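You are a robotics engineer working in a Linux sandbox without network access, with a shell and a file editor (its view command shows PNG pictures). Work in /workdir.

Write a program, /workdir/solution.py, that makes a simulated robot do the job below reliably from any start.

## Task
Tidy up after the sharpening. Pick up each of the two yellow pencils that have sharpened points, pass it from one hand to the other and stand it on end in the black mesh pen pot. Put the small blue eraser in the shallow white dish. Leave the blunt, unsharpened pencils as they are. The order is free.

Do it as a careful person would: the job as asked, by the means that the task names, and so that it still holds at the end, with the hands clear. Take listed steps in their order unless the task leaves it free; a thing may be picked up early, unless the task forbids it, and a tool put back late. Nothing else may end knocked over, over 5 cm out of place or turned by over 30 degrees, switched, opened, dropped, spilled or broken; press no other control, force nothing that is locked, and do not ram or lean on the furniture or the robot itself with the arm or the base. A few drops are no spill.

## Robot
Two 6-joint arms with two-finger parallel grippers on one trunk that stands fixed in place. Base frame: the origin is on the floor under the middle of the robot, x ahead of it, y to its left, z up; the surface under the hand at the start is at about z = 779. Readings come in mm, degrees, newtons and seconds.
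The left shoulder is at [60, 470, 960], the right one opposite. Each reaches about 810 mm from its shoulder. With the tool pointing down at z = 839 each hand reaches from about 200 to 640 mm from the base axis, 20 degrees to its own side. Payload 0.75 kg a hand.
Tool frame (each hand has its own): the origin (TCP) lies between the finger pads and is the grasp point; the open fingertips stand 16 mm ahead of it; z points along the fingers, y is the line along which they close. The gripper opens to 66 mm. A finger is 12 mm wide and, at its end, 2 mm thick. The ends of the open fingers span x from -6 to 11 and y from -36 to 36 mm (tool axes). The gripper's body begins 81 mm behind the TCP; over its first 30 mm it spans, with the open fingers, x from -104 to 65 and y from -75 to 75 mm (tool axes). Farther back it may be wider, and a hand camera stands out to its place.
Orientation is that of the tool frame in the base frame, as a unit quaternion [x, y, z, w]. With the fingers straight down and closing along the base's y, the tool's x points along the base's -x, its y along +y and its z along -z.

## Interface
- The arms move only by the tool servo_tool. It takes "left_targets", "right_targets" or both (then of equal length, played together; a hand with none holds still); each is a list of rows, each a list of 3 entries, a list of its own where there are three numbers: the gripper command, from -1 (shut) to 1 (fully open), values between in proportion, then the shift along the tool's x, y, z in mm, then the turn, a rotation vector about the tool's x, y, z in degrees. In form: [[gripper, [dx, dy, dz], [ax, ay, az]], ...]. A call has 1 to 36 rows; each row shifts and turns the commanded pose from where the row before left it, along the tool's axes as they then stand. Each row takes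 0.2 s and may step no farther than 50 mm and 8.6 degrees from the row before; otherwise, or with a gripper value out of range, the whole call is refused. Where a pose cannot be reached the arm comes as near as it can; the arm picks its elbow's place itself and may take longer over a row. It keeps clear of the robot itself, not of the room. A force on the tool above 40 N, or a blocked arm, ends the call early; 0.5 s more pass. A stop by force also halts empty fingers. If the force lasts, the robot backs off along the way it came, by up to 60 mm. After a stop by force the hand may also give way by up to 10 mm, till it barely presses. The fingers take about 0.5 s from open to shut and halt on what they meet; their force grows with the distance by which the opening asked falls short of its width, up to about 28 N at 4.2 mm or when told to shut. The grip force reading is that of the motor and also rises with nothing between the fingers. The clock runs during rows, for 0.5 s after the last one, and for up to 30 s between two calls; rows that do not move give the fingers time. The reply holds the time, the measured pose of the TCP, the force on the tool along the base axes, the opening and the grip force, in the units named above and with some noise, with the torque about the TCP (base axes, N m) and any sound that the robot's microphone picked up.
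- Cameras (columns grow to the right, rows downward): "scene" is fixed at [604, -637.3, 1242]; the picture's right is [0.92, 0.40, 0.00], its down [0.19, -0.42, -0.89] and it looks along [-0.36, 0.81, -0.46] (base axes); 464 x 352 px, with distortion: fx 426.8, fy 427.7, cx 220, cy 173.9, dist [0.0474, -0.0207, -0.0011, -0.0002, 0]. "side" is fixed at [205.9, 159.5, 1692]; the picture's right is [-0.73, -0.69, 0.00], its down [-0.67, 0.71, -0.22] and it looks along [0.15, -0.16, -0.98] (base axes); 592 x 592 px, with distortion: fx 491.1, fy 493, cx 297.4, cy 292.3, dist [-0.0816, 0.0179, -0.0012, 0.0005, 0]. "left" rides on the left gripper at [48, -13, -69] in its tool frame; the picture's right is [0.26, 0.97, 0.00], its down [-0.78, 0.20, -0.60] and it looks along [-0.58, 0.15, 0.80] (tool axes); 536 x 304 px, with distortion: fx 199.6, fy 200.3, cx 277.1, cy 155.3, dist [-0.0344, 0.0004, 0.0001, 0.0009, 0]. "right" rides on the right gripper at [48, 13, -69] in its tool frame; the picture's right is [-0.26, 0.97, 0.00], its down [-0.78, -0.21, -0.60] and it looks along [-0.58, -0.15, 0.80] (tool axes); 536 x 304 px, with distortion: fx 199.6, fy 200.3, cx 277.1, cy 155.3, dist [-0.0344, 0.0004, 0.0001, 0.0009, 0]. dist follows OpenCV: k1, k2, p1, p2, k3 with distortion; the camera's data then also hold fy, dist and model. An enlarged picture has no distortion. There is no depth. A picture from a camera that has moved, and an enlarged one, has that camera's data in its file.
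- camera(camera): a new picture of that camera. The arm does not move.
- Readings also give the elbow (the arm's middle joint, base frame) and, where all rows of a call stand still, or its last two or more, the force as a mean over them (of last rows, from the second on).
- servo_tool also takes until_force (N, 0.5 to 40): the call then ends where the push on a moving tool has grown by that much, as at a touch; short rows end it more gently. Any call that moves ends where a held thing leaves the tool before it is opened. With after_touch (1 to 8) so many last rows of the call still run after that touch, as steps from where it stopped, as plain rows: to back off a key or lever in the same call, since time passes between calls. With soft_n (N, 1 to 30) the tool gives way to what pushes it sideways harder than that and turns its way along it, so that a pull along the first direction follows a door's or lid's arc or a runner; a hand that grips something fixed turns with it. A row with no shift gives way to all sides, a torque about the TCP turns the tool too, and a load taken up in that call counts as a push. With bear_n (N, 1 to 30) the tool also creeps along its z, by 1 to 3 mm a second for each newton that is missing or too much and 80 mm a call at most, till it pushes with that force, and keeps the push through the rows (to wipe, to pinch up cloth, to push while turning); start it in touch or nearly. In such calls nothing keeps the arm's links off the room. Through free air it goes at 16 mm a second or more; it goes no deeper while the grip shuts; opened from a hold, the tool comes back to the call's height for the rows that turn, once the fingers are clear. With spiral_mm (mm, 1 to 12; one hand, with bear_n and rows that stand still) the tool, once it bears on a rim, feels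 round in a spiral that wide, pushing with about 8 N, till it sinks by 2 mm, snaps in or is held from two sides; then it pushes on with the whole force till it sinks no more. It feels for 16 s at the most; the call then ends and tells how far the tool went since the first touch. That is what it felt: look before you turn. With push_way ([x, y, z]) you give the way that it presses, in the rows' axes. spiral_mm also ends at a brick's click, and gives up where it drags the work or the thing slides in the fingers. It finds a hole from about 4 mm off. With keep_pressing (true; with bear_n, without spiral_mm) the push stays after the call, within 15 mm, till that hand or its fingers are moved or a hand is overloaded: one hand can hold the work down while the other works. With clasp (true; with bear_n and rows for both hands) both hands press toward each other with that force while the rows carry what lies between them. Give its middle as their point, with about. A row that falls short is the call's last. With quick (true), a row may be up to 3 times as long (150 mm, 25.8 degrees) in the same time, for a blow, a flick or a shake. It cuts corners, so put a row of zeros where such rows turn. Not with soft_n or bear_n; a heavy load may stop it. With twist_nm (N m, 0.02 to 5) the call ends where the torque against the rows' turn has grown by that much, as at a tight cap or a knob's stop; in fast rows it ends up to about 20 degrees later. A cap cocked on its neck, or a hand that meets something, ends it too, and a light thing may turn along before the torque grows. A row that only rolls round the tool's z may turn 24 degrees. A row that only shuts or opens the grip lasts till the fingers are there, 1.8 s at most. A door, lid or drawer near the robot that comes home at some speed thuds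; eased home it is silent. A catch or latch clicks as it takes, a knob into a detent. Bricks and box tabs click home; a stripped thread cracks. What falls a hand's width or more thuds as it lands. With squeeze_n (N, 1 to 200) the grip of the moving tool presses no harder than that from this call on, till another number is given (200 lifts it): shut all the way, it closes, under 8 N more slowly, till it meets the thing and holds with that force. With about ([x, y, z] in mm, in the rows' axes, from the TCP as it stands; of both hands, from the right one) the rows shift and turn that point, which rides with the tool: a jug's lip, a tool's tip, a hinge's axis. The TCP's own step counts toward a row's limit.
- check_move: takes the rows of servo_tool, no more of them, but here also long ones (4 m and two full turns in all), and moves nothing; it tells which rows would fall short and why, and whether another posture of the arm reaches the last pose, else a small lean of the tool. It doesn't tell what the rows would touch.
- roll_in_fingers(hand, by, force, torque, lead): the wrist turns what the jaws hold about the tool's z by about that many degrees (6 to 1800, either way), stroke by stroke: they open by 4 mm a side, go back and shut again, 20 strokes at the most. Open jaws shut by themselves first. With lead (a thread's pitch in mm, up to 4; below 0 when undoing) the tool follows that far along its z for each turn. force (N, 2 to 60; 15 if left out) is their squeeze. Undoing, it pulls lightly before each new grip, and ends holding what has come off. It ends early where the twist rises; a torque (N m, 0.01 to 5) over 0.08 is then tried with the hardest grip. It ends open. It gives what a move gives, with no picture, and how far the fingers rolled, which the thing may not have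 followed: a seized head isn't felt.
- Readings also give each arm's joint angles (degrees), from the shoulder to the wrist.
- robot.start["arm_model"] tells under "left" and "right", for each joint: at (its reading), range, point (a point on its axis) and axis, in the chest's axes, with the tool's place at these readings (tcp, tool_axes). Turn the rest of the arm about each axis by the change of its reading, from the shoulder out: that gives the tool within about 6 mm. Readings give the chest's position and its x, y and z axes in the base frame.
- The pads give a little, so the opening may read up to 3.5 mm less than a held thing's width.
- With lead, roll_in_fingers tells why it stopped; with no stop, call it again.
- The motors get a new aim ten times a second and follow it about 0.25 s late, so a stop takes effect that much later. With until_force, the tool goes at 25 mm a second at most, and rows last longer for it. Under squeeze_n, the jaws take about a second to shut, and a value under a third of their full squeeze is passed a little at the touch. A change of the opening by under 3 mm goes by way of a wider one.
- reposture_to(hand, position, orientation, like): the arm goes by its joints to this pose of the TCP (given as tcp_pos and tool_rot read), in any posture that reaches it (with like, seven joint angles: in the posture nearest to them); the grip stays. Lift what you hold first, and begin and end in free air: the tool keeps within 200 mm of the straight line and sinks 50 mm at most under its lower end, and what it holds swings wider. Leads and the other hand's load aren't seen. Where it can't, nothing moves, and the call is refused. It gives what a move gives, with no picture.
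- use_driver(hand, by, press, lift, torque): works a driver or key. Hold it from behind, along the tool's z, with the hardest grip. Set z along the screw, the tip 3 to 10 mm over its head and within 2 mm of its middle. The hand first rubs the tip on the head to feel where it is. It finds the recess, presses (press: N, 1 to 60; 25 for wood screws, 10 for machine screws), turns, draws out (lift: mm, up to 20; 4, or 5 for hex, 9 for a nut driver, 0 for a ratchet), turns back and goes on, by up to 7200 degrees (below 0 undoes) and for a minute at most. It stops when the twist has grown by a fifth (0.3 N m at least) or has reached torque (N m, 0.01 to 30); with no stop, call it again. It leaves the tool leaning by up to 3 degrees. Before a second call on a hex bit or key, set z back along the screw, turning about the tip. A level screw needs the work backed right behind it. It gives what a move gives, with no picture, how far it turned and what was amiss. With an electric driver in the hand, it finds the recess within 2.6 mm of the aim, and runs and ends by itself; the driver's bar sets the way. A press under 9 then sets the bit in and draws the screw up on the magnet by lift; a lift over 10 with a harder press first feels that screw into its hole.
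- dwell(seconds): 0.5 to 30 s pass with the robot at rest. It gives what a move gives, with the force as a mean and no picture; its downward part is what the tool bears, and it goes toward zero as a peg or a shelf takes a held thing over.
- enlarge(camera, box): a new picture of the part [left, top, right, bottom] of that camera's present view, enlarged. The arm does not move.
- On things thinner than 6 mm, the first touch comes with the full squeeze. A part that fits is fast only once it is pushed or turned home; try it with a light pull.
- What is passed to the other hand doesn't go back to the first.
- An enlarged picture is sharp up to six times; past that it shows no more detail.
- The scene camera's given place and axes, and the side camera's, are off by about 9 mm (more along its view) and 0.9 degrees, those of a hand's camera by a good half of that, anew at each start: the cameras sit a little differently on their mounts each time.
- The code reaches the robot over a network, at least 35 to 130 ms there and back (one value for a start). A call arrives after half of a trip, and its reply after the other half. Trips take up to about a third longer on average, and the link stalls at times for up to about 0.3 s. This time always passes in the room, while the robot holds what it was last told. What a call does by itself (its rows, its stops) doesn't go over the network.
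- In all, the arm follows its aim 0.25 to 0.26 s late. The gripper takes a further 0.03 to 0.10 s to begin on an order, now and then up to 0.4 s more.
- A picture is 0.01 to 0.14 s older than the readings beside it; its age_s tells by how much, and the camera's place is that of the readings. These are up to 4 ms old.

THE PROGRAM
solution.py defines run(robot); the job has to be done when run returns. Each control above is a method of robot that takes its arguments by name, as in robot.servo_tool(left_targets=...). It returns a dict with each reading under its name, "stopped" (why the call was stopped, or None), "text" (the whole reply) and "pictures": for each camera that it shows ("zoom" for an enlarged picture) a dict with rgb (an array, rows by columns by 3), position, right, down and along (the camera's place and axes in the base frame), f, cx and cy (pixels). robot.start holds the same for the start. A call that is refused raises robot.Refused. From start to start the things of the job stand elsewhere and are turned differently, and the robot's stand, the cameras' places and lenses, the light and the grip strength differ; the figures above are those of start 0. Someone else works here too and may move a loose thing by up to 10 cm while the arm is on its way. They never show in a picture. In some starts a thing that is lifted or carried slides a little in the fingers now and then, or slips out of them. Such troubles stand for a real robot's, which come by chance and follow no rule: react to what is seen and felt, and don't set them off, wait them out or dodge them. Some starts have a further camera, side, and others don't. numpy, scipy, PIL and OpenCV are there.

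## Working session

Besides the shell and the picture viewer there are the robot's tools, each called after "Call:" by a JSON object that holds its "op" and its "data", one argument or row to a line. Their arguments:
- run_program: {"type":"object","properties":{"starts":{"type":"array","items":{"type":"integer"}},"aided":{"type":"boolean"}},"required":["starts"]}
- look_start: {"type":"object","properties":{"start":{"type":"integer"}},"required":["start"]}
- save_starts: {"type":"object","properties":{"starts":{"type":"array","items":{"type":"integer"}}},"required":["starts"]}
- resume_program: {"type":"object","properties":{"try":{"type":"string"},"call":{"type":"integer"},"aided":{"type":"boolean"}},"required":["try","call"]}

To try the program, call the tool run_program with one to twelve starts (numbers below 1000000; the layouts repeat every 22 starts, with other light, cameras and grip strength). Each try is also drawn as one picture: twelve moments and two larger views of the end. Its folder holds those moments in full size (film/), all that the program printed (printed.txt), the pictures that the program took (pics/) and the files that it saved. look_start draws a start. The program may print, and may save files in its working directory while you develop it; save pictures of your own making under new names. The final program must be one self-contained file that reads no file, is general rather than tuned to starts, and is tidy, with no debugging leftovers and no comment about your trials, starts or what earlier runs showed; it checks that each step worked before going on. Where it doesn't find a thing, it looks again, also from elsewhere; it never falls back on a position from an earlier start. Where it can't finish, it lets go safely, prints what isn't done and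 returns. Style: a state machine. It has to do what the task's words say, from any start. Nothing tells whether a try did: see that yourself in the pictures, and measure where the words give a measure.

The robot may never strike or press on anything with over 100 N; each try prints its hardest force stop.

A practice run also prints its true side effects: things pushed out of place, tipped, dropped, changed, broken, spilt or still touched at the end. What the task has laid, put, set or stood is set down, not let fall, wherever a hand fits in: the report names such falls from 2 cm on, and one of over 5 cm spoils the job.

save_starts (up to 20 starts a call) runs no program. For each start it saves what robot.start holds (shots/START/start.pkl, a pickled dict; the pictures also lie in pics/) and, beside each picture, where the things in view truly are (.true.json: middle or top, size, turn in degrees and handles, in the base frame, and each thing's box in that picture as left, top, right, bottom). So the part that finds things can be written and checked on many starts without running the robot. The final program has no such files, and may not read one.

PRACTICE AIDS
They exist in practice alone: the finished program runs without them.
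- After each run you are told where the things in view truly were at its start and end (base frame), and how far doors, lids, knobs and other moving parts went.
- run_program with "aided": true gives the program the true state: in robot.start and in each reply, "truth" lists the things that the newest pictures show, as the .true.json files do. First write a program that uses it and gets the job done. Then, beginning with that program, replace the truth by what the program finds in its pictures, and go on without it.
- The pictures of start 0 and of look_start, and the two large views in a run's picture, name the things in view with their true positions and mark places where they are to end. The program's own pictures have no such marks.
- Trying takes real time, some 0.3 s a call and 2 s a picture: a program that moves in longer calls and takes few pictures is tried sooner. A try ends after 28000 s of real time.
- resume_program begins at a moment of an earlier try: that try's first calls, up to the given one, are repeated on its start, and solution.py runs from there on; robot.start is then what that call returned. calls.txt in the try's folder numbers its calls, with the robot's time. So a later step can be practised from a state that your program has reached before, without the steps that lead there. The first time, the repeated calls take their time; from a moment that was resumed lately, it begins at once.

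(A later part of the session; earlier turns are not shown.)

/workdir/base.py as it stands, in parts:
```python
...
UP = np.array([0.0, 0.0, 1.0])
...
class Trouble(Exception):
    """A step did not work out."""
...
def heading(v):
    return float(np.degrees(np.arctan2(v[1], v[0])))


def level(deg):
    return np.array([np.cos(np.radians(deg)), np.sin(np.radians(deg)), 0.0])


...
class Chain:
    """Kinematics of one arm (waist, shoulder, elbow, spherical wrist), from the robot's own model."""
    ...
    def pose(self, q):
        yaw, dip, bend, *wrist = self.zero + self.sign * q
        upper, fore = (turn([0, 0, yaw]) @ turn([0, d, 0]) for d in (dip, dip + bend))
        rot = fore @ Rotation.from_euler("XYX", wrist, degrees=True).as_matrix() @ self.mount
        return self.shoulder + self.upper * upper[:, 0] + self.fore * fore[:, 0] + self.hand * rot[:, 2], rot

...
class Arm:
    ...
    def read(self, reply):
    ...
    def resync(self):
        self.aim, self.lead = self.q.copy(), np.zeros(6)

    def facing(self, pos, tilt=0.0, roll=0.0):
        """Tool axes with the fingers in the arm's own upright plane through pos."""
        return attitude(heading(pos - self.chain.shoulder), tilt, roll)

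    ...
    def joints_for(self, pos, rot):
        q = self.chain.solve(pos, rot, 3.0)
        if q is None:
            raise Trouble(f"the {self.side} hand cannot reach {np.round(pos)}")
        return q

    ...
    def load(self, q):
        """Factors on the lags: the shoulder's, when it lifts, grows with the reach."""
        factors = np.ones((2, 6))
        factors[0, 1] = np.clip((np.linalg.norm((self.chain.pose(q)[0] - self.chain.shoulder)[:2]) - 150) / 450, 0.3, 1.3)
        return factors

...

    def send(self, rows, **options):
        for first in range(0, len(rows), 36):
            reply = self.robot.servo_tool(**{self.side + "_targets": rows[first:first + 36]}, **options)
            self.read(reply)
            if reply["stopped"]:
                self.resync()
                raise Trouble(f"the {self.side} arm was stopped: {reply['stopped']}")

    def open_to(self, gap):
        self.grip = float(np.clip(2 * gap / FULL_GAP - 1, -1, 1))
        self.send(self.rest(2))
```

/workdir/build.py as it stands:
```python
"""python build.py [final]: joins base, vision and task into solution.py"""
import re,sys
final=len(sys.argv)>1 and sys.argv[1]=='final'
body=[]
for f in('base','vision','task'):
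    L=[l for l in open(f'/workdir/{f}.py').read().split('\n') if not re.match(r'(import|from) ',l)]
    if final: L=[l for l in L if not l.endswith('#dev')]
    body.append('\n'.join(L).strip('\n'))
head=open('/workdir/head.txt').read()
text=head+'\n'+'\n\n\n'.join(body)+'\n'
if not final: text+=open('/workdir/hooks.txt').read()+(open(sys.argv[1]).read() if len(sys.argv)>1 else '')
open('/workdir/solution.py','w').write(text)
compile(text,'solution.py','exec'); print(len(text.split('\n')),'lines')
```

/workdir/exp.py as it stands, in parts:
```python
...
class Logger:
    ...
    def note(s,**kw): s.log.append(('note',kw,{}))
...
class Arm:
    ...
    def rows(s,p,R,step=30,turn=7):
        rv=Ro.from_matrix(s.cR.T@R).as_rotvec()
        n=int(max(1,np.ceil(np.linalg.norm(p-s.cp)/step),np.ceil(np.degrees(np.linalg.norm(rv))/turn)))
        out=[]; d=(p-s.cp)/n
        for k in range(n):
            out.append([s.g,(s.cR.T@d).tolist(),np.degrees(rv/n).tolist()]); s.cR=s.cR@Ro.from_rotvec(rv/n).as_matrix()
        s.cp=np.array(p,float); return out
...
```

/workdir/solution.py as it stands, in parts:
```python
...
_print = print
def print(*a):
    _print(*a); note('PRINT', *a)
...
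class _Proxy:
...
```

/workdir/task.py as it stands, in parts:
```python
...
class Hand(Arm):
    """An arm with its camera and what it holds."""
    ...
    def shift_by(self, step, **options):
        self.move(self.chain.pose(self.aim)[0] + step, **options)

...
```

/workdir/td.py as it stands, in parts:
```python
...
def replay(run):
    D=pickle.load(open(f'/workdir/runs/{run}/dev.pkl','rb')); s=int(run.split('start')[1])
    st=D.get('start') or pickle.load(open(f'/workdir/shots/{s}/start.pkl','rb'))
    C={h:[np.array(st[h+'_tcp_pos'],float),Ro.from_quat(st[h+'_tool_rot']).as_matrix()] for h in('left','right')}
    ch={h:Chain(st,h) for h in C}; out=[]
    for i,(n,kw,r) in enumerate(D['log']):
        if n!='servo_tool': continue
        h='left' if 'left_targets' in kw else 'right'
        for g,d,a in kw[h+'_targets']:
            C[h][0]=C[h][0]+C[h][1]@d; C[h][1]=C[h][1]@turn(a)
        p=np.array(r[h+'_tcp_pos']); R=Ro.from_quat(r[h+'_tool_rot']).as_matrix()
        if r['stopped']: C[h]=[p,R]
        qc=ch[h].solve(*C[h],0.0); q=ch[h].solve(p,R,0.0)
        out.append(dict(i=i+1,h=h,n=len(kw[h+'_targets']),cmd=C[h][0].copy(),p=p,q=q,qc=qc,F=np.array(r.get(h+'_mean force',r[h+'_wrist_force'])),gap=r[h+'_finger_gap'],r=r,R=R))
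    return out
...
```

```bash
cd /workdir && cat > t20.py <<'E'
import sys,os,glob,pickle; from td import *
np.set_printoptions(precision=2,suppress=True,linewidth=200)
out={}
for run in sorted(os.path.basename(r) for r in glob.glob('runs/01[1-9]_*')):
    O=replay(run); st=pickle.load(open(f'runs/{run}/dev.pkl','rb'))['start']
    for h in('left','right'):
        ch=Chain(st,h); last=None; lastc=None; rec=[]
        for o in O:
            if o['h']!=h or o['q'] is None or o['qc'] is None: continue
            if last is not None and not o['r']['stopped']:
                yaw=level(heading(o['p']-ch.shoulder)); wrist=o['p']-ch.hand*o['R'][:,2]; elbow=np.array(o['r'][h+'_elbow'])
                rec.append(np.r_[o['q']-last,o['qc']-o['q'],(o['p']-ch.shoulder)@yaw,(o['p']-elbow)@yaw,o['R'][:,2]@yaw,o['R'][:,0]@yaw,o['p'][2],o['n']])
            last=o['q']
        out[run,h]=np.array(rec)
pickle.dump(out,open('v/lags.pkl','wb'))
for (run,h),a in out.items():
    s=f'{run[2:]:10} {h[0]}'
    for j in(1,2,4):
        s+=f' | j{j}'
        for d in(-1,1):
            m=(d*a[:,j]>0.4)&(a[:,12]>(500 if j==1 else 0))&(a[:,16]>815)
            s+=' '+('/'.join(f'{x:4.1f}' for x in np.percentile(a[m,6+j],[15,50,85])) if m.sum()>3 else ' '*14)+' ;'
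    print(s)
E
python t20.py
```

```text
1_start13  l | j1 -2.0/-1.6/-1.5 ;  0.4/ 0.7/ 0.9 ; | j2 -0.6/-0.3/-0.1 ;  0.2/ 0.4/ 0.7 ; | j4 -0.9/-0.6/-0.3 ; -0.5/-0.3/ 0.1 ;
1_start13  r | j1 -2.1/-1.8/-1.5 ;  0.1/ 0.4/ 0.6 ; | j2 -0.9/-0.3/ 0.6 ;  0.4/ 0.7/ 1.0 ; | j4 -0.8/-0.5/-0.4 ; -0.6/-0.0/ 0.3 ;
1_start17  l | j1 -1.8/-1.5/-1.4 ;  0.3/ 0.5/ 0.7 ; | j2 -0.9/-0.6/-0.3 ; -0.1/ 0.2/ 0.4 ; | j4 -0.7/-0.5/-0.3 ; -0.2/-0.0/ 0.3 ;
1_start17  r | j1 -3.0/-2.2/-1.6 ; -0.5/ 0.3/ 0.5 ; | j2 -0.3/ 0.3/ 1.0 ;  0.3/ 0.7/ 1.3 ; | j4 -0.8/-0.4/-0.2 ; -0.7/-0.1/ 0.3 ;
1_start2   l | j1 -2.1/-1.8/-1.5 ;  0.0/ 0.5/ 0.8 ; | j2 -0.9/-0.4/ 0.6 ; -0.2/ 0.3/ 0.8 ; | j4 -0.6/-0.4/-0.0 ; -0.5/-0.1/ 0.4 ;
1_start2   r | j1 -2.6/-2.1/-1.5 ; -0.1/ 0.3/ 0.4 ; | j2 -0.3/-0.2/ 0.6 ;  0.4/ 0.6/ 1.2 ; | j4 -0.8/-0.5/-0.1 ; -0.5/-0.2/ 0.1 ;
1_start3   l | j1 -1.4/-1.3/-1.2 ;  0.1/ 0.5/ 0.6 ; | j2 -0.5/-0.3/-0.0 ;  0.1/ 0.3/ 0.6 ; | j4 -0.6/-0.3/-0.1 ; -0.2/ 0.1/ 0.4 ;
1_start3   r | j1 -2.1/-2.0/-1.5 ;  0.3/ 0.4/ 0.5 ; | j2 -0.6/-0.1/ 0.0 ;  0.2/ 0.6/ 0.7 ; | j4 -0.4/-0.3/-0.1 ; -0.2/ 0.1/ 0.2 ;
1_start4   l | j1 -2.0/-1.7/-1.4 ;  0.4/ 0.6/ 0.9 ; | j2 -0.8/-0.4/-0.0 ;  0.0/ 0.3/ 0.6 ; | j4 -0.7/-0.5/-0.2 ; -0.3/-0.1/ 0.3 ;
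1_start4   r | j1 -2.3/-2.2/-1.8 ;  0.1/ 0.4/ 0.6 ; | j2 -0.4/-0.1/ 0.3 ;  0.0/ 0.5/ 0.7 ; | j4 -0.6/-0.4/-0.0 ; -0.2/ 0.0/ 0.3 ;
1_start6   l | j1 -2.2/-1.8/-1.4 ;  0.5/ 0.7/ 0.8 ; | j2 -0.7/-0.5/ 0.1 ;  0.1/ 0.4/ 0.7 ; | j4 -0.7/-0.4/-0.2 ; -0.4/-0.1/ 0.3 ;
1_start6   r | j1 -2.1/-1.9/-1.6 ;  0.1/ 0.4/ 0.5 ; | j2 -0.7/-0.4/-0.2 ;  0.1/ 0.3/ 0.6 ; | j4 -0.7/-0.2/ 0.0 ; -0.4/ 0.0/ 0.3 ;
2_start15  l | j1 -1.5/-1.4/-1.2 ;  0.8/ 0.8/ 0.9 ; | j2 -0.8/-0.6/-0.3 ;  0.1/ 0.3/ 0.7 ; | j4 -0.5/-0.3/-0.1 ; -0.2/ 0.0/ 0.3 ;
2_start15  r | j1 -2.4/-1.7/-1.5 ;  0.0/ 0.3/ 0.5 ; | j2 -0.5/-0.2/ 0.6 ;  0.3/ 0.5/ 1.0 ; | j4 -0.9/-0.3/ 0.1 ; -0.3/ 0.0/ 0.2 ;
2_start2   l | j1 -2.2/-1.4/-1.1 ;  0.1/ 0.7/ 0.8 ; | j2 -0.8/-0.5/-0.1 ; -0.0/ 0.2/ 0.6 ; | j4 -0.6/-0.2/-0.0 ; -0.2/ 0.1/ 0.3 ;
2_start2   r | j1 -2.4/-2.0/-1.2 ;  0.0/ 0.3/ 0.5 ; | j2 -0.4/ 0.0/ 0.3 ;  0.1/ 0.5/ 0.9 ; | j4 -0.8/-0.5/ 0.1 ; -0.5/-0.3/-0.2 ;
2_start5   l | j1 -1.9/-1.5/-1.4 ;  0.4/ 0.5/ 0.6 ; | j2 -0.5/-0.4/-0.2 ;  0.1/ 0.3/ 0.5 ; | j4 -0.9/-0.6/-0.4 ; -0.4/-0.1/ 0.2 ;
2_start5   r | j1 -2.0/-1.7/-1.4 ;  0.3/ 0.5/ 0.6 ; | j2 -0.9/-0.4/-0.2 ;  0.0/ 0.3/ 0.5 ; | j4 -0.3/-0.1/ 0.1 ;  0.0/ 0.2/ 0.4 ;
2_start7   l | j1 -1.8/-1.4/-1.3 ;  0.5/ 0.7/ 0.9 ; | j2 -0.7/-0.6/-0.4 ;  0.1/ 0.2/ 0.4 ; | j4 -0.6/-0.3/-0.1 ; -0.1/ 0.1/ 0.2 ;
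2_start7   r | j1 -2.2/-1.9/-1.8 ;  0.2/ 0.5/ 0.5 ; | j2 -0.4/-0.1/ 0.1 ;  0.3/ 0.5/ 0.7 ; | j4 -0.6/-0.4/-0.2 ; -0.3/ 0.2/ 0.3 ;
2_start8   l | j1 -1.8/-1.4/-1.3 ;  0.6/ 0.7/ 0.9 ; | j2 -0.7/-0.5/-0.4 ; -0.2/ 0.2/ 0.4 ; | j4 -0.5/-0.2/ 0.1 ; -0.5/-0.1/ 0.2 ;
2_start8   r | j1 -2.5/-1.9/-1.4 ;  0.3/ 0.6/ 0.7 ; | j2 -1.0/-0.5/-0.1 ; -0.1/ 0.4/ 0.5 ; | j4 -0.5/-0.1/ 0.1 ; -0.0/ 0.2/ 0.5 ;
2_start9   l | j1 -4.1/-3.8/-3.2 ; -1.7/-0.3/ 0.9 ; | j2 -2.8/-0.9/-0.4 ; -1.5/-0.2/ 0.3 ; | j4 -0.4/ 1.9/ 3.1 ;  1.8/ 2.6/ 3.6 ;
2_start9   r | j1 -2.0/-1.9/-1.6 ;  0.2/ 0.5/ 0.6 ; | j2 -0.6/-0.4/ 0.1 ;  0.1/ 0.5/ 0.9 ; | j4 -0.8/-0.4/-0.1 ; -0.1/ 0.1/ 0.4 ;
```

```bash
cd /workdir && python - <<'E'
from td import *
O=replay('012_start9')
for o in O:
    if o['h']=='left' and o['i']<192 and o['n']>4:
        print(o['i'],o['n'],o['p'],o['p']-o['cmd'],(o['qc']-o['q'])[[1,2,4]] if o['q'] is not None and o['qc'] is not None else None,o['q'].round(),o['r']['stopped'],[k for k in o['r'] if not k.startswith(('left','right','chest','time','stopped'))])
E
grep -n "==" runs/012_start9/notes.txt | head -14 | cut -c1-50 | tr '\n' ' '
```

```text
3 13 [250.9 193.8 981. ] [ 1.4 -0.7 -2.3] [-0.7  0.3 -0.1] [ 55.  -5. 111.  -0.  70.   0.] None []
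5 6 [243.3 168.4 982.1] [0.4 2.3 1.9] [ 0.7 -0.5  0.2] [ 59.  -2. 107.  -0.  70.  -0.] None []
9 9 [ 335.9  248.7 1028.1] [-1.1  0.4 -0.8] [ 0.  -0.1 -0.2] [ 39. -13. 113.  -0.  60.  -0.] None []
11 7 [ 271.1  239.1 1050.6] [ 1.8 -0.3 -0.1] [-0.3  0.2  0.1] [ 47. -25. 120.  -0.  60.  -0.] None []
36 17 [ 370.9   16.9 1042.5] [-1.4  3.1  2.1] [ 0.8 -0.4 -0.7] [ 56.   8. 113.  -0. -14.  -0.] None []
39 7 [ 393.   -25.7 1064. ] [-1.8  1.   4.4] [ 0.6 -0.2 -0.3] [56. 14. 99. -0. -7. -2.] None []
42 6 [ 410.6  -52.2 1052.8] [-2.4  2.8  2.9] [ 0.9 -0.7 -0.2] [56. 20. 92. -0. -5. -3.] None []
51 12 [ 468.3  144.1 1042.1] [ 2.2 -2.5 -6.6] [-1.1  0.3  0.2] [ 39.   2. 111.  -0.   7.   0.] None []
57 5 [ 461.8  146.4 1034.7] [ 0.5 -0.4  2. ] [ 0.1  0.3 -0.3] [ 39.   2. 113.  -0.   4.   3.] None []
58 7 [461.  145.  977.4] [-0.2 -1.9  8.9] [ 0.8  0.3 -0.1] [ 39.   8. 119.  -0.  -7.   3.] None []
60 6 [460.9 147.3 939. ] [-0.7 -1.5  8.4] [ 1.   0.1 -0.5] [ 39.  12. 121.  -0. -14.   2.] None []
72 7 [422.1 179.9 954.5] [-0.4 -1.3 -3.5] [-0.5  0.1 -0.2] [ 39.   2. 132.  -0. -16.   2.] None []
73 8 [ 422.5  181.2 1031.4] [ -1.8   1.5 -11.6] [-0.7 -0.9  0.1] [ 39.  -7. 125.  -0.   1.   2.] None []
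74 14 [ 270.5  239.9 1052.3] [-0.3  1.6 -4.4] [ 0.  -0.8  0.4] [ 47. -25. 120.  -0.  60.  -0.] None []
103 17 [ 375.3   18.  1042.1] [-1.5  3.8  3.1] [ 1.  -0.5 -0.6] [ 55.   8. 112.  -0. -14.  -0.] None []
106 7 [ 395.2  -20.7 1054.9] [-2.4  3.3  2.8] [ 0.9 -0.8  0. ] [ 56.  14. 101.  -0.  -9.  -1.] None []
110 6 [ 417.1  -49.3 1048. ] [-0.3  3.2  4.2] [ 0.8 -0.5 -0.1] [55. 21. 92. -0. -7. -2.] None []
118 11 [ 455.8  129.8 1039.1] [-0.7 -3.9 -7.6] [-1.   0.   0.3] [ 41.   3. 110.  -0.   7.   1.] None []
125 5 [ 453.5  127.3 1032.2] [ 0.9 -0.1  8.2] [ 0.6  0.5 -0.3] [ 41.   3. 111.  -0.   6.   3.] None []
126 7 [450.4 126.9 973.3] [-0.4 -2.2  6.9] [0.6 0.2 0.1] [ 41.   8. 117.  -0.  -5.   3.] None []
128 6 [452.3 131.4 938.8] [-1.5 -1.2  8. ] [ 1.  -0.  -0.4] [ 41.  12. 119.  -0. -11.   3.] None []
139 7 [417.4 162.4 954.1] [ 2.2 -0.5 -5.8] [-1.1  0.3  0.4] [ 41.   3. 129.  -0. -13.   3.] None []
140 8 [ 417.5  164.9 1015. ] [  1.4   2.8 -31.5] [-2.8 -2.8  4.1] [ 41.  -4. 124.  -0.   0.   2.] None []
141 14 [ 268.7  238.  1036.5] [ -1.1  -1.1 -27.1] [-1.  -4.2  4.4] [ 49. -25. 123.  -1.  56.   1.] None []
151 9 [196.1 290.3 923.3] [  3.4  -5.1 -14.7] [-1.5 -2.   5.3] [ 53. -21. 139.  -0.  59.   0.] None []
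172 9 [ 271.1  237.  1038. ] [ -3.5  -1.1 -27.8] [-0.8 -4.5  4.3] [ 48. -25. 123.  -1.  55.   1.] None []
189 15 [382.4  -0.5 928.4] [  0.6   1.1 -15.8] [ 0.  -3.1  3.6] [56. 36. 64. -1. 66.  0.] None []
191 8 [417.2 -36.8 850. ] [ -0.3  -1.3 -16.4] [-1.1 -1.1  2.4] [55. 49. 56. -0. 57. -1.] None []
1:[c0 v-1 0s] == SURVEY 10:[c11 v6 17s] == CHOOSE 11:[c11 v6 17s] == PICK_PENCIL 24:[c34 v12 47s] == PASS_PENCIL 28:[c50 v18 72s] == STAND_PENCIL 38:[c73 v21 111s] == CHECK_POT 43:[c80 v25 121s] == CHOOSE 44:[c80 v25 121s] == PICK_PENCIL 54:[c101 v29 149s] == PASS_PENCIL 58:[c117 v35 173s] == STAND_PENCIL 68:[c140 v38 212s] == CHECK_POT 73:[c147 v42 222s] == CHOOSE 74:[c147 v42 222s] == PICK_ERASER 82:[c171 v49 253s] == LAY_DOWN 
```

```bash
cd /workdir && sed -n '139,143p' runs/012_start9/calls.txt | cut -c1-400; python - <<'E'
import pickle,numpy as np
D=pickle.load(open('runs/012_start9/dev.pkl','rb'))
for i in (138,139,140):
    n,kw,r=D['log'][i]; print(i+1,{k:v for k,v in r.items() if not k.startswith(('right','chest'))}); print(np.round([x[1]+x[2] for x in kw['left_targets']],1).tolist())
E
```

```text
139 210.4 s servo_tool
140 212.1 s servo_tool
141 215.6 s servo_tool
142 217.0 s servo_tool
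143 217.1 s camera
139 {'stopped': None, 'time': 210.4, 'left_tcp_pos': [417.4, 162.4, 954.1], 'left_tool_rot': [0.282, 0.818, -0.186, 0.466], 'left_wrist_force': [11.9, -8.7, -5.8], 'left_mean force': [11.54, -8.3, -5.61], 'left_ft_torque': [-0.16, -0.24, -0.02], 'left_finger_gap': 35.5, 'left_finger_force': 0.0, 'left_joint angles': [40.6, 3.4, 0.0, 129.1, -1.0, -12.6, 3.6], 'left_elbow': [115.8, 418.4, 1256.6], "left joints allow a turn about the tool's z of": [180.0, -170.0]}
[[-4.1, -0.5, -10.1, 0.0, -0.3, -0.0], [-0.5, -0.9, -15.0, 0.1, 0.0, -0.0], [0.5, -1.0, -18.4, 0.1, 0.0, -0.0], [1.3, -0.2, -14.7, 0.0, 0.0, -0.0], [0.7, 0.0, -5.6, 0.0, 0.0, -0.0], [0.0, 0.0, 0.0, 0.0, 0.0, 0.0], [0.0, 0.0, 0.0, 0.0, 0.0, 0.0]]
140 {'stopped': None, 'time': 212.1, 'left_tcp_pos': [417.5, 164.9, 1015.0], 'left_tool_rot': [0.282, 0.819, -0.183, 0.465], 'left_wrist_force': [-0.1, 1.1, -10.6], 'left_ft_torque': [-0.25, -0.35, -0.04], 'left_finger_gap': 35.5, 'left_finger_force': 0.1, 'left_joint angles': [40.5, -4.4, 0.0, 124.1, -3.0, 0.3, 5.4], 'left_elbow': [88.4, 447.2, 1262.4], 'left hand out of reach, approached as far as the arm can': "row 5 (row 5: the arm can't take that pose from this posture; short by 14.0 mm and 0.0 degrees)", "left joints allow a turn about the tool's z of": [350.0, -340.0]}
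[[-11.5, -0.5, -2.6, 0.0, -0.7, -0.0], [-12.8, -0.6, -7.4, -0.0, 0.0, 0.0], [-17.4, -0.8, -10.2, -0.0, 0.0, 0.0], [-17.4, -0.8, -10.2, -0.0, -0.0, -0.0], [-12.7, -0.6, -7.4, 0.0, -0.0, 0.0], [-4.7, -0.2, -2.7, -0.0, -0.0, -0.0], [0.0, 0.0, 0.0, 0.0, 0.0, 0.0], [0.0, 0.0, 0.0, 0.0, 0.0, 0.0]]
141 {'stopped': None, 'time': 215.6, 'left_tcp_pos': [268.7, 238.0, 1036.5], 'left_tool_rot': [0.393, 0.892, -0.088, 0.207], 'left_wrist_force': [1.2, -0.4, -10.2], 'left_mean force': [1.67, 0.01, -9.48], 'left_ft_torque': [-0.28, -0.33, 0.03], 'left_finger_gap': 35.5, 'left_finger_force': 0.2, 'left_joint angles': [48.4, -25.0, 0.0, 122.9, -0.8, 56.1, 1.0], 'left_elbow': [13.1, 524.6, 1258.8], "left joints allow a turn about the tool's z of": [170.0, -170.0]}
[[-9.4, -1.5, -8.3, 0.1, -0.7, 0.6], [1.8, -2.7, -5.0, 0.2, 1.6, 0.3], [5.5, -4.1, -8.2, 0.4, 2.9, 0.5], [8.0, -5.2, -11.3, 0.5, 3.7, 0.7], [10.7, -5.8, -13.7, 0.5, 4.4, 0.8], [13.1, -6.0, -15.3, 0.6, 4.7, 0.9], [14.9, -5.7, -15.6, 0.5, 4.7, 1.0], [15.6, -5.1, -14.5, 0.5, 4.4, 0.9], [14.7, -4.2, -12.3, 0.4, 3.8, 0.8], [12.2, -3.1, -9.2, 0.3, 2.9, 0.7], [8.0, -1.9, -5.6, 0.2, 1.8, 0.4], [2.8, -0.7, -1.9, 0.1, 0.6, 0.1], [0.0, 0.0, 0.0, 0.0, 0.0, 0.0], [0.0, 0.0, 0.0, 0.0, 0.0, 0.0]]
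```

```bash
cd /workdir && python - <<'E'
import pickle,glob,collections,re
C=collections.defaultdict(list)
for f in sorted(glob.glob('runs/*/dev.pkl')):
    for i,(n,kw,r) in enumerate(pickle.load(open(f,'rb'))['log']):
        for k,v in r.items():
            if ' ' in k and not re.search('joint|mean force|chest',k) or k=='heard': C[k].append((f[5:-8],i+1,str(v)[:110]))
for k,v in C.items(): print(k,len(v),v[:6])
E
python - <<'E'
s=open('/workdir/base.py').read()
a=s[s.index("    def send(self"):s.index("    def open_to")]
b='''    def send(self, rows):
        for first in range(0, len(rows), 36):
            self.accept(self.robot.servo_tool(**{self.side + "_targets": rows[first:first + 36]}))
            if any("out of reach" in key for key in self.last):
                return self.catch_up()

    def accept(self, reply):
        self.read(reply)
        if reply["stopped"]:
            self.resync()
            raise Trouble(f"the {self.side} arm was stopped: {reply['stopped']}")

    def catch_up(self):
        """Rows can fall short where the wrist is straight. Then the arm goes to the end of the path by its joints."""
        q = self.aim + self.lead
        pos, rot = self.chain.pose(q)
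        note('catch up', {k: v for k, v in self.last.items() if 'reach' in k}, pos - self.pos) #dev
        self.resync()
        reply = self.robot.reposture_to(hand=self.side, position=pos.tolist(), orientation=Rotation.from_matrix(rot).as_quat().tolist(),
                                        like=np.insert(q, 2, 0.0).tolist())
        self.aim = q
        self.accept(reply)

'''
open('/workdir/base.py','w').write(s.replace(a,b))
E
cat > x_rep.txt <<'E'
def run(robot):
    r = _Proxy(robot); h = Hand(r, 'left'); h.grip = 2 * 36 / 66 - 1
    def show(t):
        _print(t, 'pos', h.pos, 'p-cmd', h.pos - h.chain.pose(h.aim + h.lead)[0], 'lag', h.aim + h.lead - h.q, 't', h.last['time'], [k for k in h.last if 'reach' in k])
    h.aim = h.q + [0, -1.1, 0.3, 0, 0.4, 0]; show('begin')
    for dz in (80, -60, 60):
        h.shift_by(dz * UP, straight=True); show(f'moved {dz}')
    h.aim = h.joints_for(h.pos + 20 * UP, h.rot); h.catch_up(); show('catch up'); _print(h.last['text'][:300])
    for dz in (30, -30, 30, -30):
        h.shift_by(dz * UP); show(f'moved {dz}')
    h.aim = h.joints_for(h.home, h.facing(h.home, 25)); h.catch_up(); show('catch up')
    for dz in (30, -30):
        h.shift_by(dz * UP); show(f'moved {dz}')
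E
python build.py x_rep.txt
```

```text
heard 5 [('008_start1', 108, 'thud'), ('009_start2', 232, 'thud'), ('009_start6', 292, 'thud'), ('011_start2', 418, 'thud'), ('011_start2', 419, 'thud, thud, thud')]
stops so far 449 [('009_start2', 37, '1, the hardest at 40 N'), ('009_start2', 38, '1, the hardest at 40 N'), ('009_start2', 39, '2, the hardest at 40 N'), ('009_start2', 40, '2, the hardest at 40 N'), ('009_start2', 41, '3, the hardest at 40 N'), ('009_start2', 42, '3, the hardest at 40 N')]
stopped in row 3 (right hand) 3 [('009_start2', 37, 'the force on the tool passed its limit at 40 N (the readings are from after the stop); the commanded pose is n'), ('009_start2', 39, 'the force on the tool passed its limit at 40 N (the readings are from after the stop); the commanded pose is n'), ('009_start2', 41, 'the force on the tool passed its limit at 40 N (the readings are from after the stop); the commanded pose is n')]
stopped in row 19 (left hand) 1 [('009_start6', 292, 'the held thing left the tool; the commanded pose is now the measured one')]
5.44 times; it has an f, cx and cy of its own 5 [('010_start1', 37, ''), ('010_start1', 40, ''), ('010_start6', 63, ''), ('011_start4', 38, ''), ('012_start15', 35, '')]
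3.97 times; it has an f, cx and cy of its own 4 [('010_start1', 43, ''), ('010_start1', 77, ''), ('010_start2', 50, ''), ('012_start15', 106, '')]
4.85 times; it has an f, cx and cy of its own 1 [('010_start1', 47, '')]
4.71 times; it has an f, cx and cy of its own 1 [('010_start1', 52, '')]
4.56 times; it has an f, cx and cy of its own 1 [('010_start1', 57, '')]
4.44 times; it has an f, cx and cy of its own 2 [('010_start1', 62, ''), ('011_start3', 43, '')]
4.25 times; it has an f, cx and cy of its own 1 [('010_start1', 67, '')]
4.14 times; it has an f, cx and cy of its own 1 [('010_start1', 72, '')]
3.73 times; it has an f, cx and cy of its own 3 [('010_start1', 83, ''), ('010_start2', 55, ''), ('012_start8', 51, '')]
3.68 times; it has an f, cx and cy of its own 2 [('010_start1', 88, ''), ('012_start7', 116, '')]
3.56 times; it has an f, cx and cy of its own 1 [('010_start1', 93, '')]
3.31 times; it has an f, cx and cy of its own 3 [('010_start1', 98, ''), ('011_start13', 42, ''), ('011_start13', 116, '')]
3.14 times; it has an f, cx and cy of its own 2 [('010_start1', 103, ''), ('012_start15', 72, '')]
5.31 times; it has an f, cx and cy of its own 2 [('010_start13', 37, ''), ('011_start13', 36, '')]
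4.69 times; it has an f, cx and cy of its own 1 [('010_start13', 40, '')]
3.27 times; it has an f, cx and cy of its own 1 [('010_start13', 43, '')]
3.11 times; it has an f, cx and cy of its own 2 [('010_start13', 46, ''), ('011_start2', 128, '')]
3.75 times; it has an f, cx and cy of its own 1 [('010_start13', 51, '')]
3.71 times; it has an f, cx and cy of its own 1 [('010_start13', 56, '')]
3.67 times; it has an f, cx and cy of its own 1 [('010_start13', 61, '')]
3.59 times; it has an f, cx and cy of its own 1 [('010_start13', 67, '')]
3.51 times; it has an f, cx and cy of its own 2 [('010_start13', 72, ''), ('011_start6', 133, '')]
3.36 times; it has an f, cx and cy of its own 1 [('010_start13', 77, '')]
3.22 times; it has an f, cx and cy of its own 2 [('010_start13', 84, ''), ('011_start4', 129, '')]
3.09 times; it has an f, cx and cy of its own 1 [('010_start13', 90, '')]
2.97 times; it has an f, cx and cy of its own 1 [('010_start13', 96, '')]
2.75 times; it has an f, cx and cy of its own 1 [('010_start13', 102, '')]
2.68 times; it has an f, cx and cy of its own 1 [('010_start13', 107, '')]
2.52 times; it has an f, cx and cy of its own 2 [('010_start13', 113, ''), ('010_start2', 92, '')]
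5.41 times; it has an f, cx and cy of its own 8 [('010_start2', 34, ''), ('011_start2', 40, ''), ('011_start2', 60, ''), ('012_start2', 34, ''), ('012_start2', 97, ''), ('012_start5', 36, '')]
4.75 times; it has an f, cx and cy of its own 4 [('010_start2', 37, ''), ('011_start2', 44, ''), ('011_start2', 63, ''), ('011_start2', 125, '')]
3.18 times; it has an f, cx and cy of its own 4 [('010_start2', 40, ''), ('011_start2', 66, ''), ('011_start3', 75, ''), ('012_start2', 104, '')]
4.07 times; it has an f, cx and cy of its own 2 [('010_start2', 45, ''), ('011_start6', 165, '')]
3.60 times; it has an f, cx and cy of its own 2 [('010_start2', 60, ''), ('011_start17', 42, '')]
3.40 times; it has an f, cx and cy of its own 1 [('010_start2', 65, '')]
3.25 times; it has an f, cx and cy of its own 5 [('010_start2', 70, ''), ('011_start2', 52, ''), ('011_start4', 47, ''), ('011_start4', 124, ''), ('012_start2', 40, '')]
3.06 times; it has an f, cx and cy of its own 3 [('010_start2', 76, ''), ('012_start8', 95, ''), ('012_start8', 164, '')]
2.88 times; it has an f, cx and cy of its own 2 [('010_start2', 81, ''), ('011_start17', 82, '')]
2.73 times; it has an f, cx and cy of its own 1 [('010_start2', 86, '')]
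2.38 times; it has an f, cx and cy of its own 1 [('010_start2', 97, '')]
2.23 times; it has an f, cx and cy of its own 1 [('010_start2', 104, '')]
5.45 times; it has an f, cx and cy of its own 15 [('010_start6', 44, ''), ('010_start6', 55, ''), ('010_start6', 71, ''), ('010_start6', 79, ''), ('010_start6', 87, ''), ('010_start6', 95, '')]
4.73 times; it has an f, cx and cy of its own 1 [('010_start6', 47, '')]
4.57 times; it has an f, cx and cy of its own 1 [('010_start6', 100, '')]
4.50 times; it has an f, cx and cy of its own 1 [('010_start6', 120, '')]
4.76 times; it has an f, cx and cy of its own 1 [('011_start13', 39, '')]
3.17 times; it has an f, cx and cy of its own 1 [('011_start13', 46, '')]
3.38 times; it has an f, cx and cy of its own 2 [('011_start13', 82, ''), ('012_start7', 150, '')]
3.16 times; it has an f, cx and cy of its own 1 [('011_start13', 85, '')]
5.28 times; it has an f, cx and cy of its own 1 [('011_start13', 108, '')]
4.61 times; it has an f, cx and cy of its own 2 [('011_start13', 111, ''), ('011_start4', 43, '')]
3.32 times; it has an f, cx and cy of its own 1 [('011_start13', 120, '')]
3.34 times; it has an f, cx and cy of its own 1 [('011_start13', 161, '')]
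3.13 times; it has an f, cx and cy of its own 1 [('011_start13', 164, '')]
5.46 times; it has an f, cx and cy of its own 4 [('011_start17', 35, ''), ('011_start17', 105, ''), ('011_start3', 40, ''), ('011_start3', 102, '')]
4.83 times; it has an f, cx and cy of its own 2 [('011_start17', 39, ''), ('011_start17', 109, '')]
3.45 times; it has an f, cx and cy of its own 2 [('011_start17', 79, ''), ('012_start5', 145, '')]
3.64 times; it has an f, cx and cy of its own 1 [('011_start17', 112, '')]
3.49 times; it has an f, cx and cy of its own 1 [('011_start17', 144, '')]
2.80 times; it has an f, cx and cy of its own 1 [('011_start17', 147, '')]
3.29 times; it has an f, cx and cy of its own 1 [('011_start2', 48, '')]
2.94 times; it has an f, cx and cy of its own 3 [('011_start2', 95, ''), ('011_start2', 159, ''), ('012_start2', 134, '')]
3.58 times; it has an f, cx and cy of its own 1 [('011_start2', 98, '')]
5.42 times; it has an f, cx and cy of its own 4 [('011_start2', 121, ''), ('011_start3', 36, ''), ('011_start3', 99, ''), ('012_start8', 45, '')]
3.54 times; it has an f, cx and cy of its own 2 [('011_start2', 162, ''), ('012_start5', 85, '')]
stopped in row 8 (left hand) 1 [('011_start2', 289, 'the force on the tool passed its limit at 40 N (the readings are from after the stop); the commanded pose is n')]
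stopped in row 5 (left hand) 1 [('011_start2', 312, 'the force on the tool passed its limit at 40 N (the readings are from after the stop); the commanded pose is n')]
stopped in row 6 (left hand) 1 [('011_start2', 418, 'the held thing left the tool; the commanded pose is now the measured one')]
2.86 times; it has an f, cx and cy of its own 1 [('011_start3', 72, '')]
4.38 times; it has an f, cx and cy of its own 1 [('011_start3', 105, '')]
2.92 times; it has an f, cx and cy of its own 4 [('011_start3', 136, ''), ('011_start4', 76, ''), ('012_start7', 83, ''), ('012_start9', 144, '')]
3.26 times; it has an f, cx and cy of its own 1 [('011_start3', 139, '')]
3.37 times; it has an f, cx and cy of its own 1 [('011_start4', 79, '')]
5.43 times; it has an f, cx and cy of its own 2 [('011_start4', 115, ''), ('012_start15', 100, '')]
4.68 times; it has an f, cx and cy of its own 1 [('011_start4', 121, '')]
2.98 times; it has an f, cx and cy of its own 1 [('011_start4', 163, '')]
3.41 times; it has an f, cx and cy of its own 3 [('011_start4', 166, ''), ('012_start5', 82, ''), ('012_start7', 86, '')]
4.67 times; it has an f, cx and cy of its own 1 [('011_start6', 48, '')]
3.46 times; it has an f, cx and cy of its own 3 [('011_start6', 52, ''), ('012_start2', 137, ''), ('012_start9', 147, '')]
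3.55 times; it has an f, cx and cy of its own 1 [('011_start6', 55, '')]
3.07 times; it has an f, cx and cy of its own 2 [('011_start6', 94, ''), ('012_start15', 135, '')]
4.02 times; it has an f, cx and cy of its own 2 [('011_start6', 97, ''), ('012_start15', 41, '')]
4.66 times; it has an f, cx and cy of its own 1 [('011_start6', 126, '')]
3.43 times; it has an f, cx and cy of its own 1 [('011_start6', 130, '')]
3.03 times; it has an f, cx and cy of its own 1 [('011_start6', 162, '')]
5.16 times; it has an f, cx and cy of its own 2 [('012_start15', 38, ''), ('012_start5', 39, '')]
3.66 times; it has an f, cx and cy of its own 1 [('012_start15', 75, '')]
5.17 times; it has an f, cx and cy of its own 1 [('012_start15', 103, '')]
3.53 times; it has an f, cx and cy of its own 1 [('012_start15', 138, '')]
4.82 times; it has an f, cx and cy of its own 2 [('012_start2', 37, ''), ('012_start2', 100, '')]
2.91 times; it has an f, cx and cy of its own 1 [('012_start2', 72, '')]
3.63 times; it has an f, cx and cy of its own 1 [('012_start2', 75, '')]
stopped in row 4 (right hand) 2 [('012_start2', 179, 'the force on the tool passed its limit at 40 N (the readings are from after the stop); the commanded pose is n'), ('012_start2', 181, 'the force on the tool passed its limit at 40 N (the readings are from after the stop); the commanded pose is n')]
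3.52 times; it has an f, cx and cy of its own 1 [('012_start5', 43, '')]
5.07 times; it has an f, cx and cy of its own 2 [('012_start5', 112, ''), ('012_start8', 123, '')]
3.48 times; it has an f, cx and cy of its own 1 [('012_start5', 115, '')]
3.50 times; it has an f, cx and cy of its own 1 [('012_start5', 148, '')]
5.05 times; it has an f, cx and cy of its own 1 [('012_start7', 50, '')]
3.69 times; it has an f, cx and cy of its own 1 [('012_start7', 53, '')]
4.81 times; it has an f, cx and cy of its own 1 [('012_start7', 113, '')]
2.89 times; it has an f, cx and cy of its own 1 [('012_start7', 147, '')]
5.08 times; it has an f, cx and cy of its own 1 [('012_start8', 48, '')]
3.83 times; it has an f, cx and cy of its own 1 [('012_start8', 54, '')]
2.59 times; it has an f, cx and cy of its own 1 [('012_start8', 92, '')]
3.78 times; it has an f, cx and cy of its own 1 [('012_start8', 127, '')]
2.51 times; it has an f, cx and cy of its own 1 [('012_start8', 161, '')]
5.47 times; it has an f, cx and cy of its own 1 [('012_start9', 38, '')]
3.93 times; it has an f, cx and cy of its own 1 [('012_start9', 45, '')]
2.83 times; it has an f, cx and cy of its own 1 [('012_start9', 77, '')]
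3.30 times; it has an f, cx and cy of its own 1 [('012_start9', 80, '')]
5.25 times; it has an f, cx and cy of its own 1 [('012_start9', 109, '')]
3.88 times; it has an f, cx and cy of its own 1 [('012_start9', 112, '')]
left hand out of reach, approached as far as the arm can 1 [('012_start9', 140, "row 5 (row 5: the arm can't take that pose from this posture; short by 14.0 mm and 0.0 degrees)")]
1483 lines
```

Call:
{"op": "resume_program", "data": {
  "try": "012_start9",
  "call": 139
}}

```text
start 9: the program crashed; ended at 209 s after 0 calls; force stops 0; side effects: none; picture: runs/013_start9/film.png
truly, at the start (base frame, mm): sharpened pencil middle [460.0, -30.0, 789.0], turned 180.0 degrees; pen pot top [443.0, 161.0, 764.0], turned -84.0 degrees; sharpened pencil middle [459.0, -105.0, 789.0], turned -174.0 degrees; small block eraser middle [498.0, -247.0, 789.0], turned 35.0 degrees; eraser dish middle [256.0, 145.0, 770.0], turned -158.0 degrees; pen pot middle [443.0, 161.0, 809.0], turned -84.0 degrees; small block eraser middle [280.0, 139.0, 768.0], turned -164.0 degrees; steel ruler middle [303.0, -121.0, 780.0], turned -90.0 degrees; small block eraser middle [269.0, 166.0, 768.0], turned -146.0 degrees; sharpener rotor middle [323.0, 341.0, 874.0], turned to -0.0 degrees (shut 0.0, open 360.0); small block eraser middle [232.0, 151.0, 768.0], turned -155.0 degrees; sticky note middle [500.0, -152.0, 785.0], turned -84.0 degrees; square work board middle [511.0, -151.0, 782.0], turned -89.0 degrees; electric pencil sharpener middle [323.0, 341.0, 840.0], turned -96.0 degrees; small barrel plug middle [314.0, 287.0, 781.0], turned -6.0 degrees; shavings bin middle [310.0, 353.0, 859.0], turned -96.0 degrees
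truly, at the end (base frame, mm): sharpened pencil middle [462.0, 154.0, 842.0], turned 149.0 degrees; pen pot top [443.0, 161.0, 764.0], turned -84.0 degrees; sharpened pencil middle [457.0, 147.0, 842.0], turned 149.0 degrees; small block eraser middle [498.0, -247.0, 789.0], turned 35.0 degrees; eraser dish middle [256.0, 145.0, 770.0], turned -158.0 degrees; pen pot middle [443.0, 161.0, 809.0], turned -84.0 degrees; sharpener rotor middle [323.0, 341.0, 874.0], turned to -0.0 degrees (shut 0.0, open 360.0); electric pencil sharpener middle [323.0, 341.0, 840.0], turned -96.0 degrees; small block eraser middle [280.0, 139.0, 768.0], turned -164.0 degrees; small barrel plug middle [314.0, 287.0, 781.0], turned -6.0 degrees; small block eraser middle [269.0, 166.0, 768.0], turned -146.0 degrees; shavings bin middle [310.0, 353.0, 859.0], turned -96.0 degrees; small block eraser middle [232.0, 151.0, 768.0], turned -155.0 degrees; steel ruler middle [303.0, -121.0, 780.0], turned -90.0 degrees; sticky note middle [500.0, -152.0, 785.0], turned -84.0 degrees; square work board middle [512.0, -151.0, 782.0], turned -89.0 degrees
truly, parts that move: sharpener rotor turns from 0 (shut) to 360 (open) degrees: -0 at the start, -0 to -0 on the way, -0 at the end
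Traceback (most recent call last):
  File "solution.py", line 1471, in run
    r = _Proxy(robot); h = Hand(r, 'left'); h.grip = 2 * 36 / 66 - 1
                           ~~~~^^^^^^^^^^^
  File "solution.py", line 710, in __init__
    self.mount = View(robot.start["pictures"][side])
                      ~~~~~~~~~~~~~~~~~~~~~~~^^^^^^
KeyError: 'left'
```

```bash
cd /workdir; ls; cat build.py; cat head.txt; cat x_rep.txt; wc -l base.py vision.py task.py
```

```text
__pycache__
base.py
build.py
dev.py
exp.py
head.txt
hooks.txt
lagan.py
mont.py
notes.txt
o1.txt
o2.txt
old
ov.py
pics
runs
shots
show.py
solution.py
start0
sv.py
sv2.py
t1.py
t10.py
t11.py
t12.py
t13.py
t14.py
t15.py
t16.py
t17.py
t18.py
t19.py
t2.py
t20.py
t3.py
t4.py
t5.py
t6.py
t7.py
t8.py
t9.py
task.py
td.py
v
vision.py
x_depth.txt
x_rep.txt
"""python build.py [final]: joins base, vision and task into solution.py"""
import re,sys
final=len(sys.argv)>1 and sys.argv[1]=='final'
body=[]
for f in('base','vision','task'):
    L=[l for l in open(f'/workdir/{f}.py').read().split('\n') if not re.match(r'(import|from) ',l)]
    if final: L=[l for l in L if not l.endswith('#dev')]
    body.append('\n'.join(L).strip('\n'))
head=open('/workdir/head.txt').read()
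text=head+'\n'+'\n\n\n'.join(body)+'\n'
if not final: text+=open('/workdir/hooks.txt').read()+(open(sys.argv[1]).read() if len(sys.argv)>1 else '')
open('/workdir/solution.py','w').write(text)
compile(text,'solution.py','exec'); print(len(text.split('\n')),'lines')
"""Stand the two sharpened pencils in the pen pot, passing each from hand to hand, and put the blue eraser in the dish."""
import copy
import itertools
from collections import namedtuple
from enum import Enum, auto

import cv2
import numpy as np
from scipy import ndimage
from scipy.spatial.transform import Rotation
def run(robot):
    r = _Proxy(robot); h = Hand(r, 'left'); h.grip = 2 * 36 / 66 - 1
    def show(t):
        _print(t, 'pos', h.pos, 'p-cmd', h.pos - h.chain.pose(h.aim + h.lead)[0], 'lag', h.aim + h.lead - h.q, 't', h.last['time'], [k for k in h.last if 'reach' in k])
    h.aim = h.q + [0, -1.1, 0.3, 0, 0.4, 0]; show('begin')
    for dz in (80, -60, 60):
        h.shift_by(dz * UP, straight=True); show(f'moved {dz}')
    h.aim = h.joints_for(h.pos + 20 * UP, h.rot); h.catch_up(); show('catch up'); _print(h.last['text'][:300])
    for dz in (30, -30, 30, -30):
        h.shift_by(dz * UP); show(f'moved {dz}')
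    h.aim = h.joints_for(h.home, h.facing(h.home, 25)); h.catch_up(); show('catch up')
    for dz in (30, -30):
        h.shift_by(dz * UP); show(f'moved {dz}')
  233 base.py
  436 vision.py
  763 task.py
 1432 total
```

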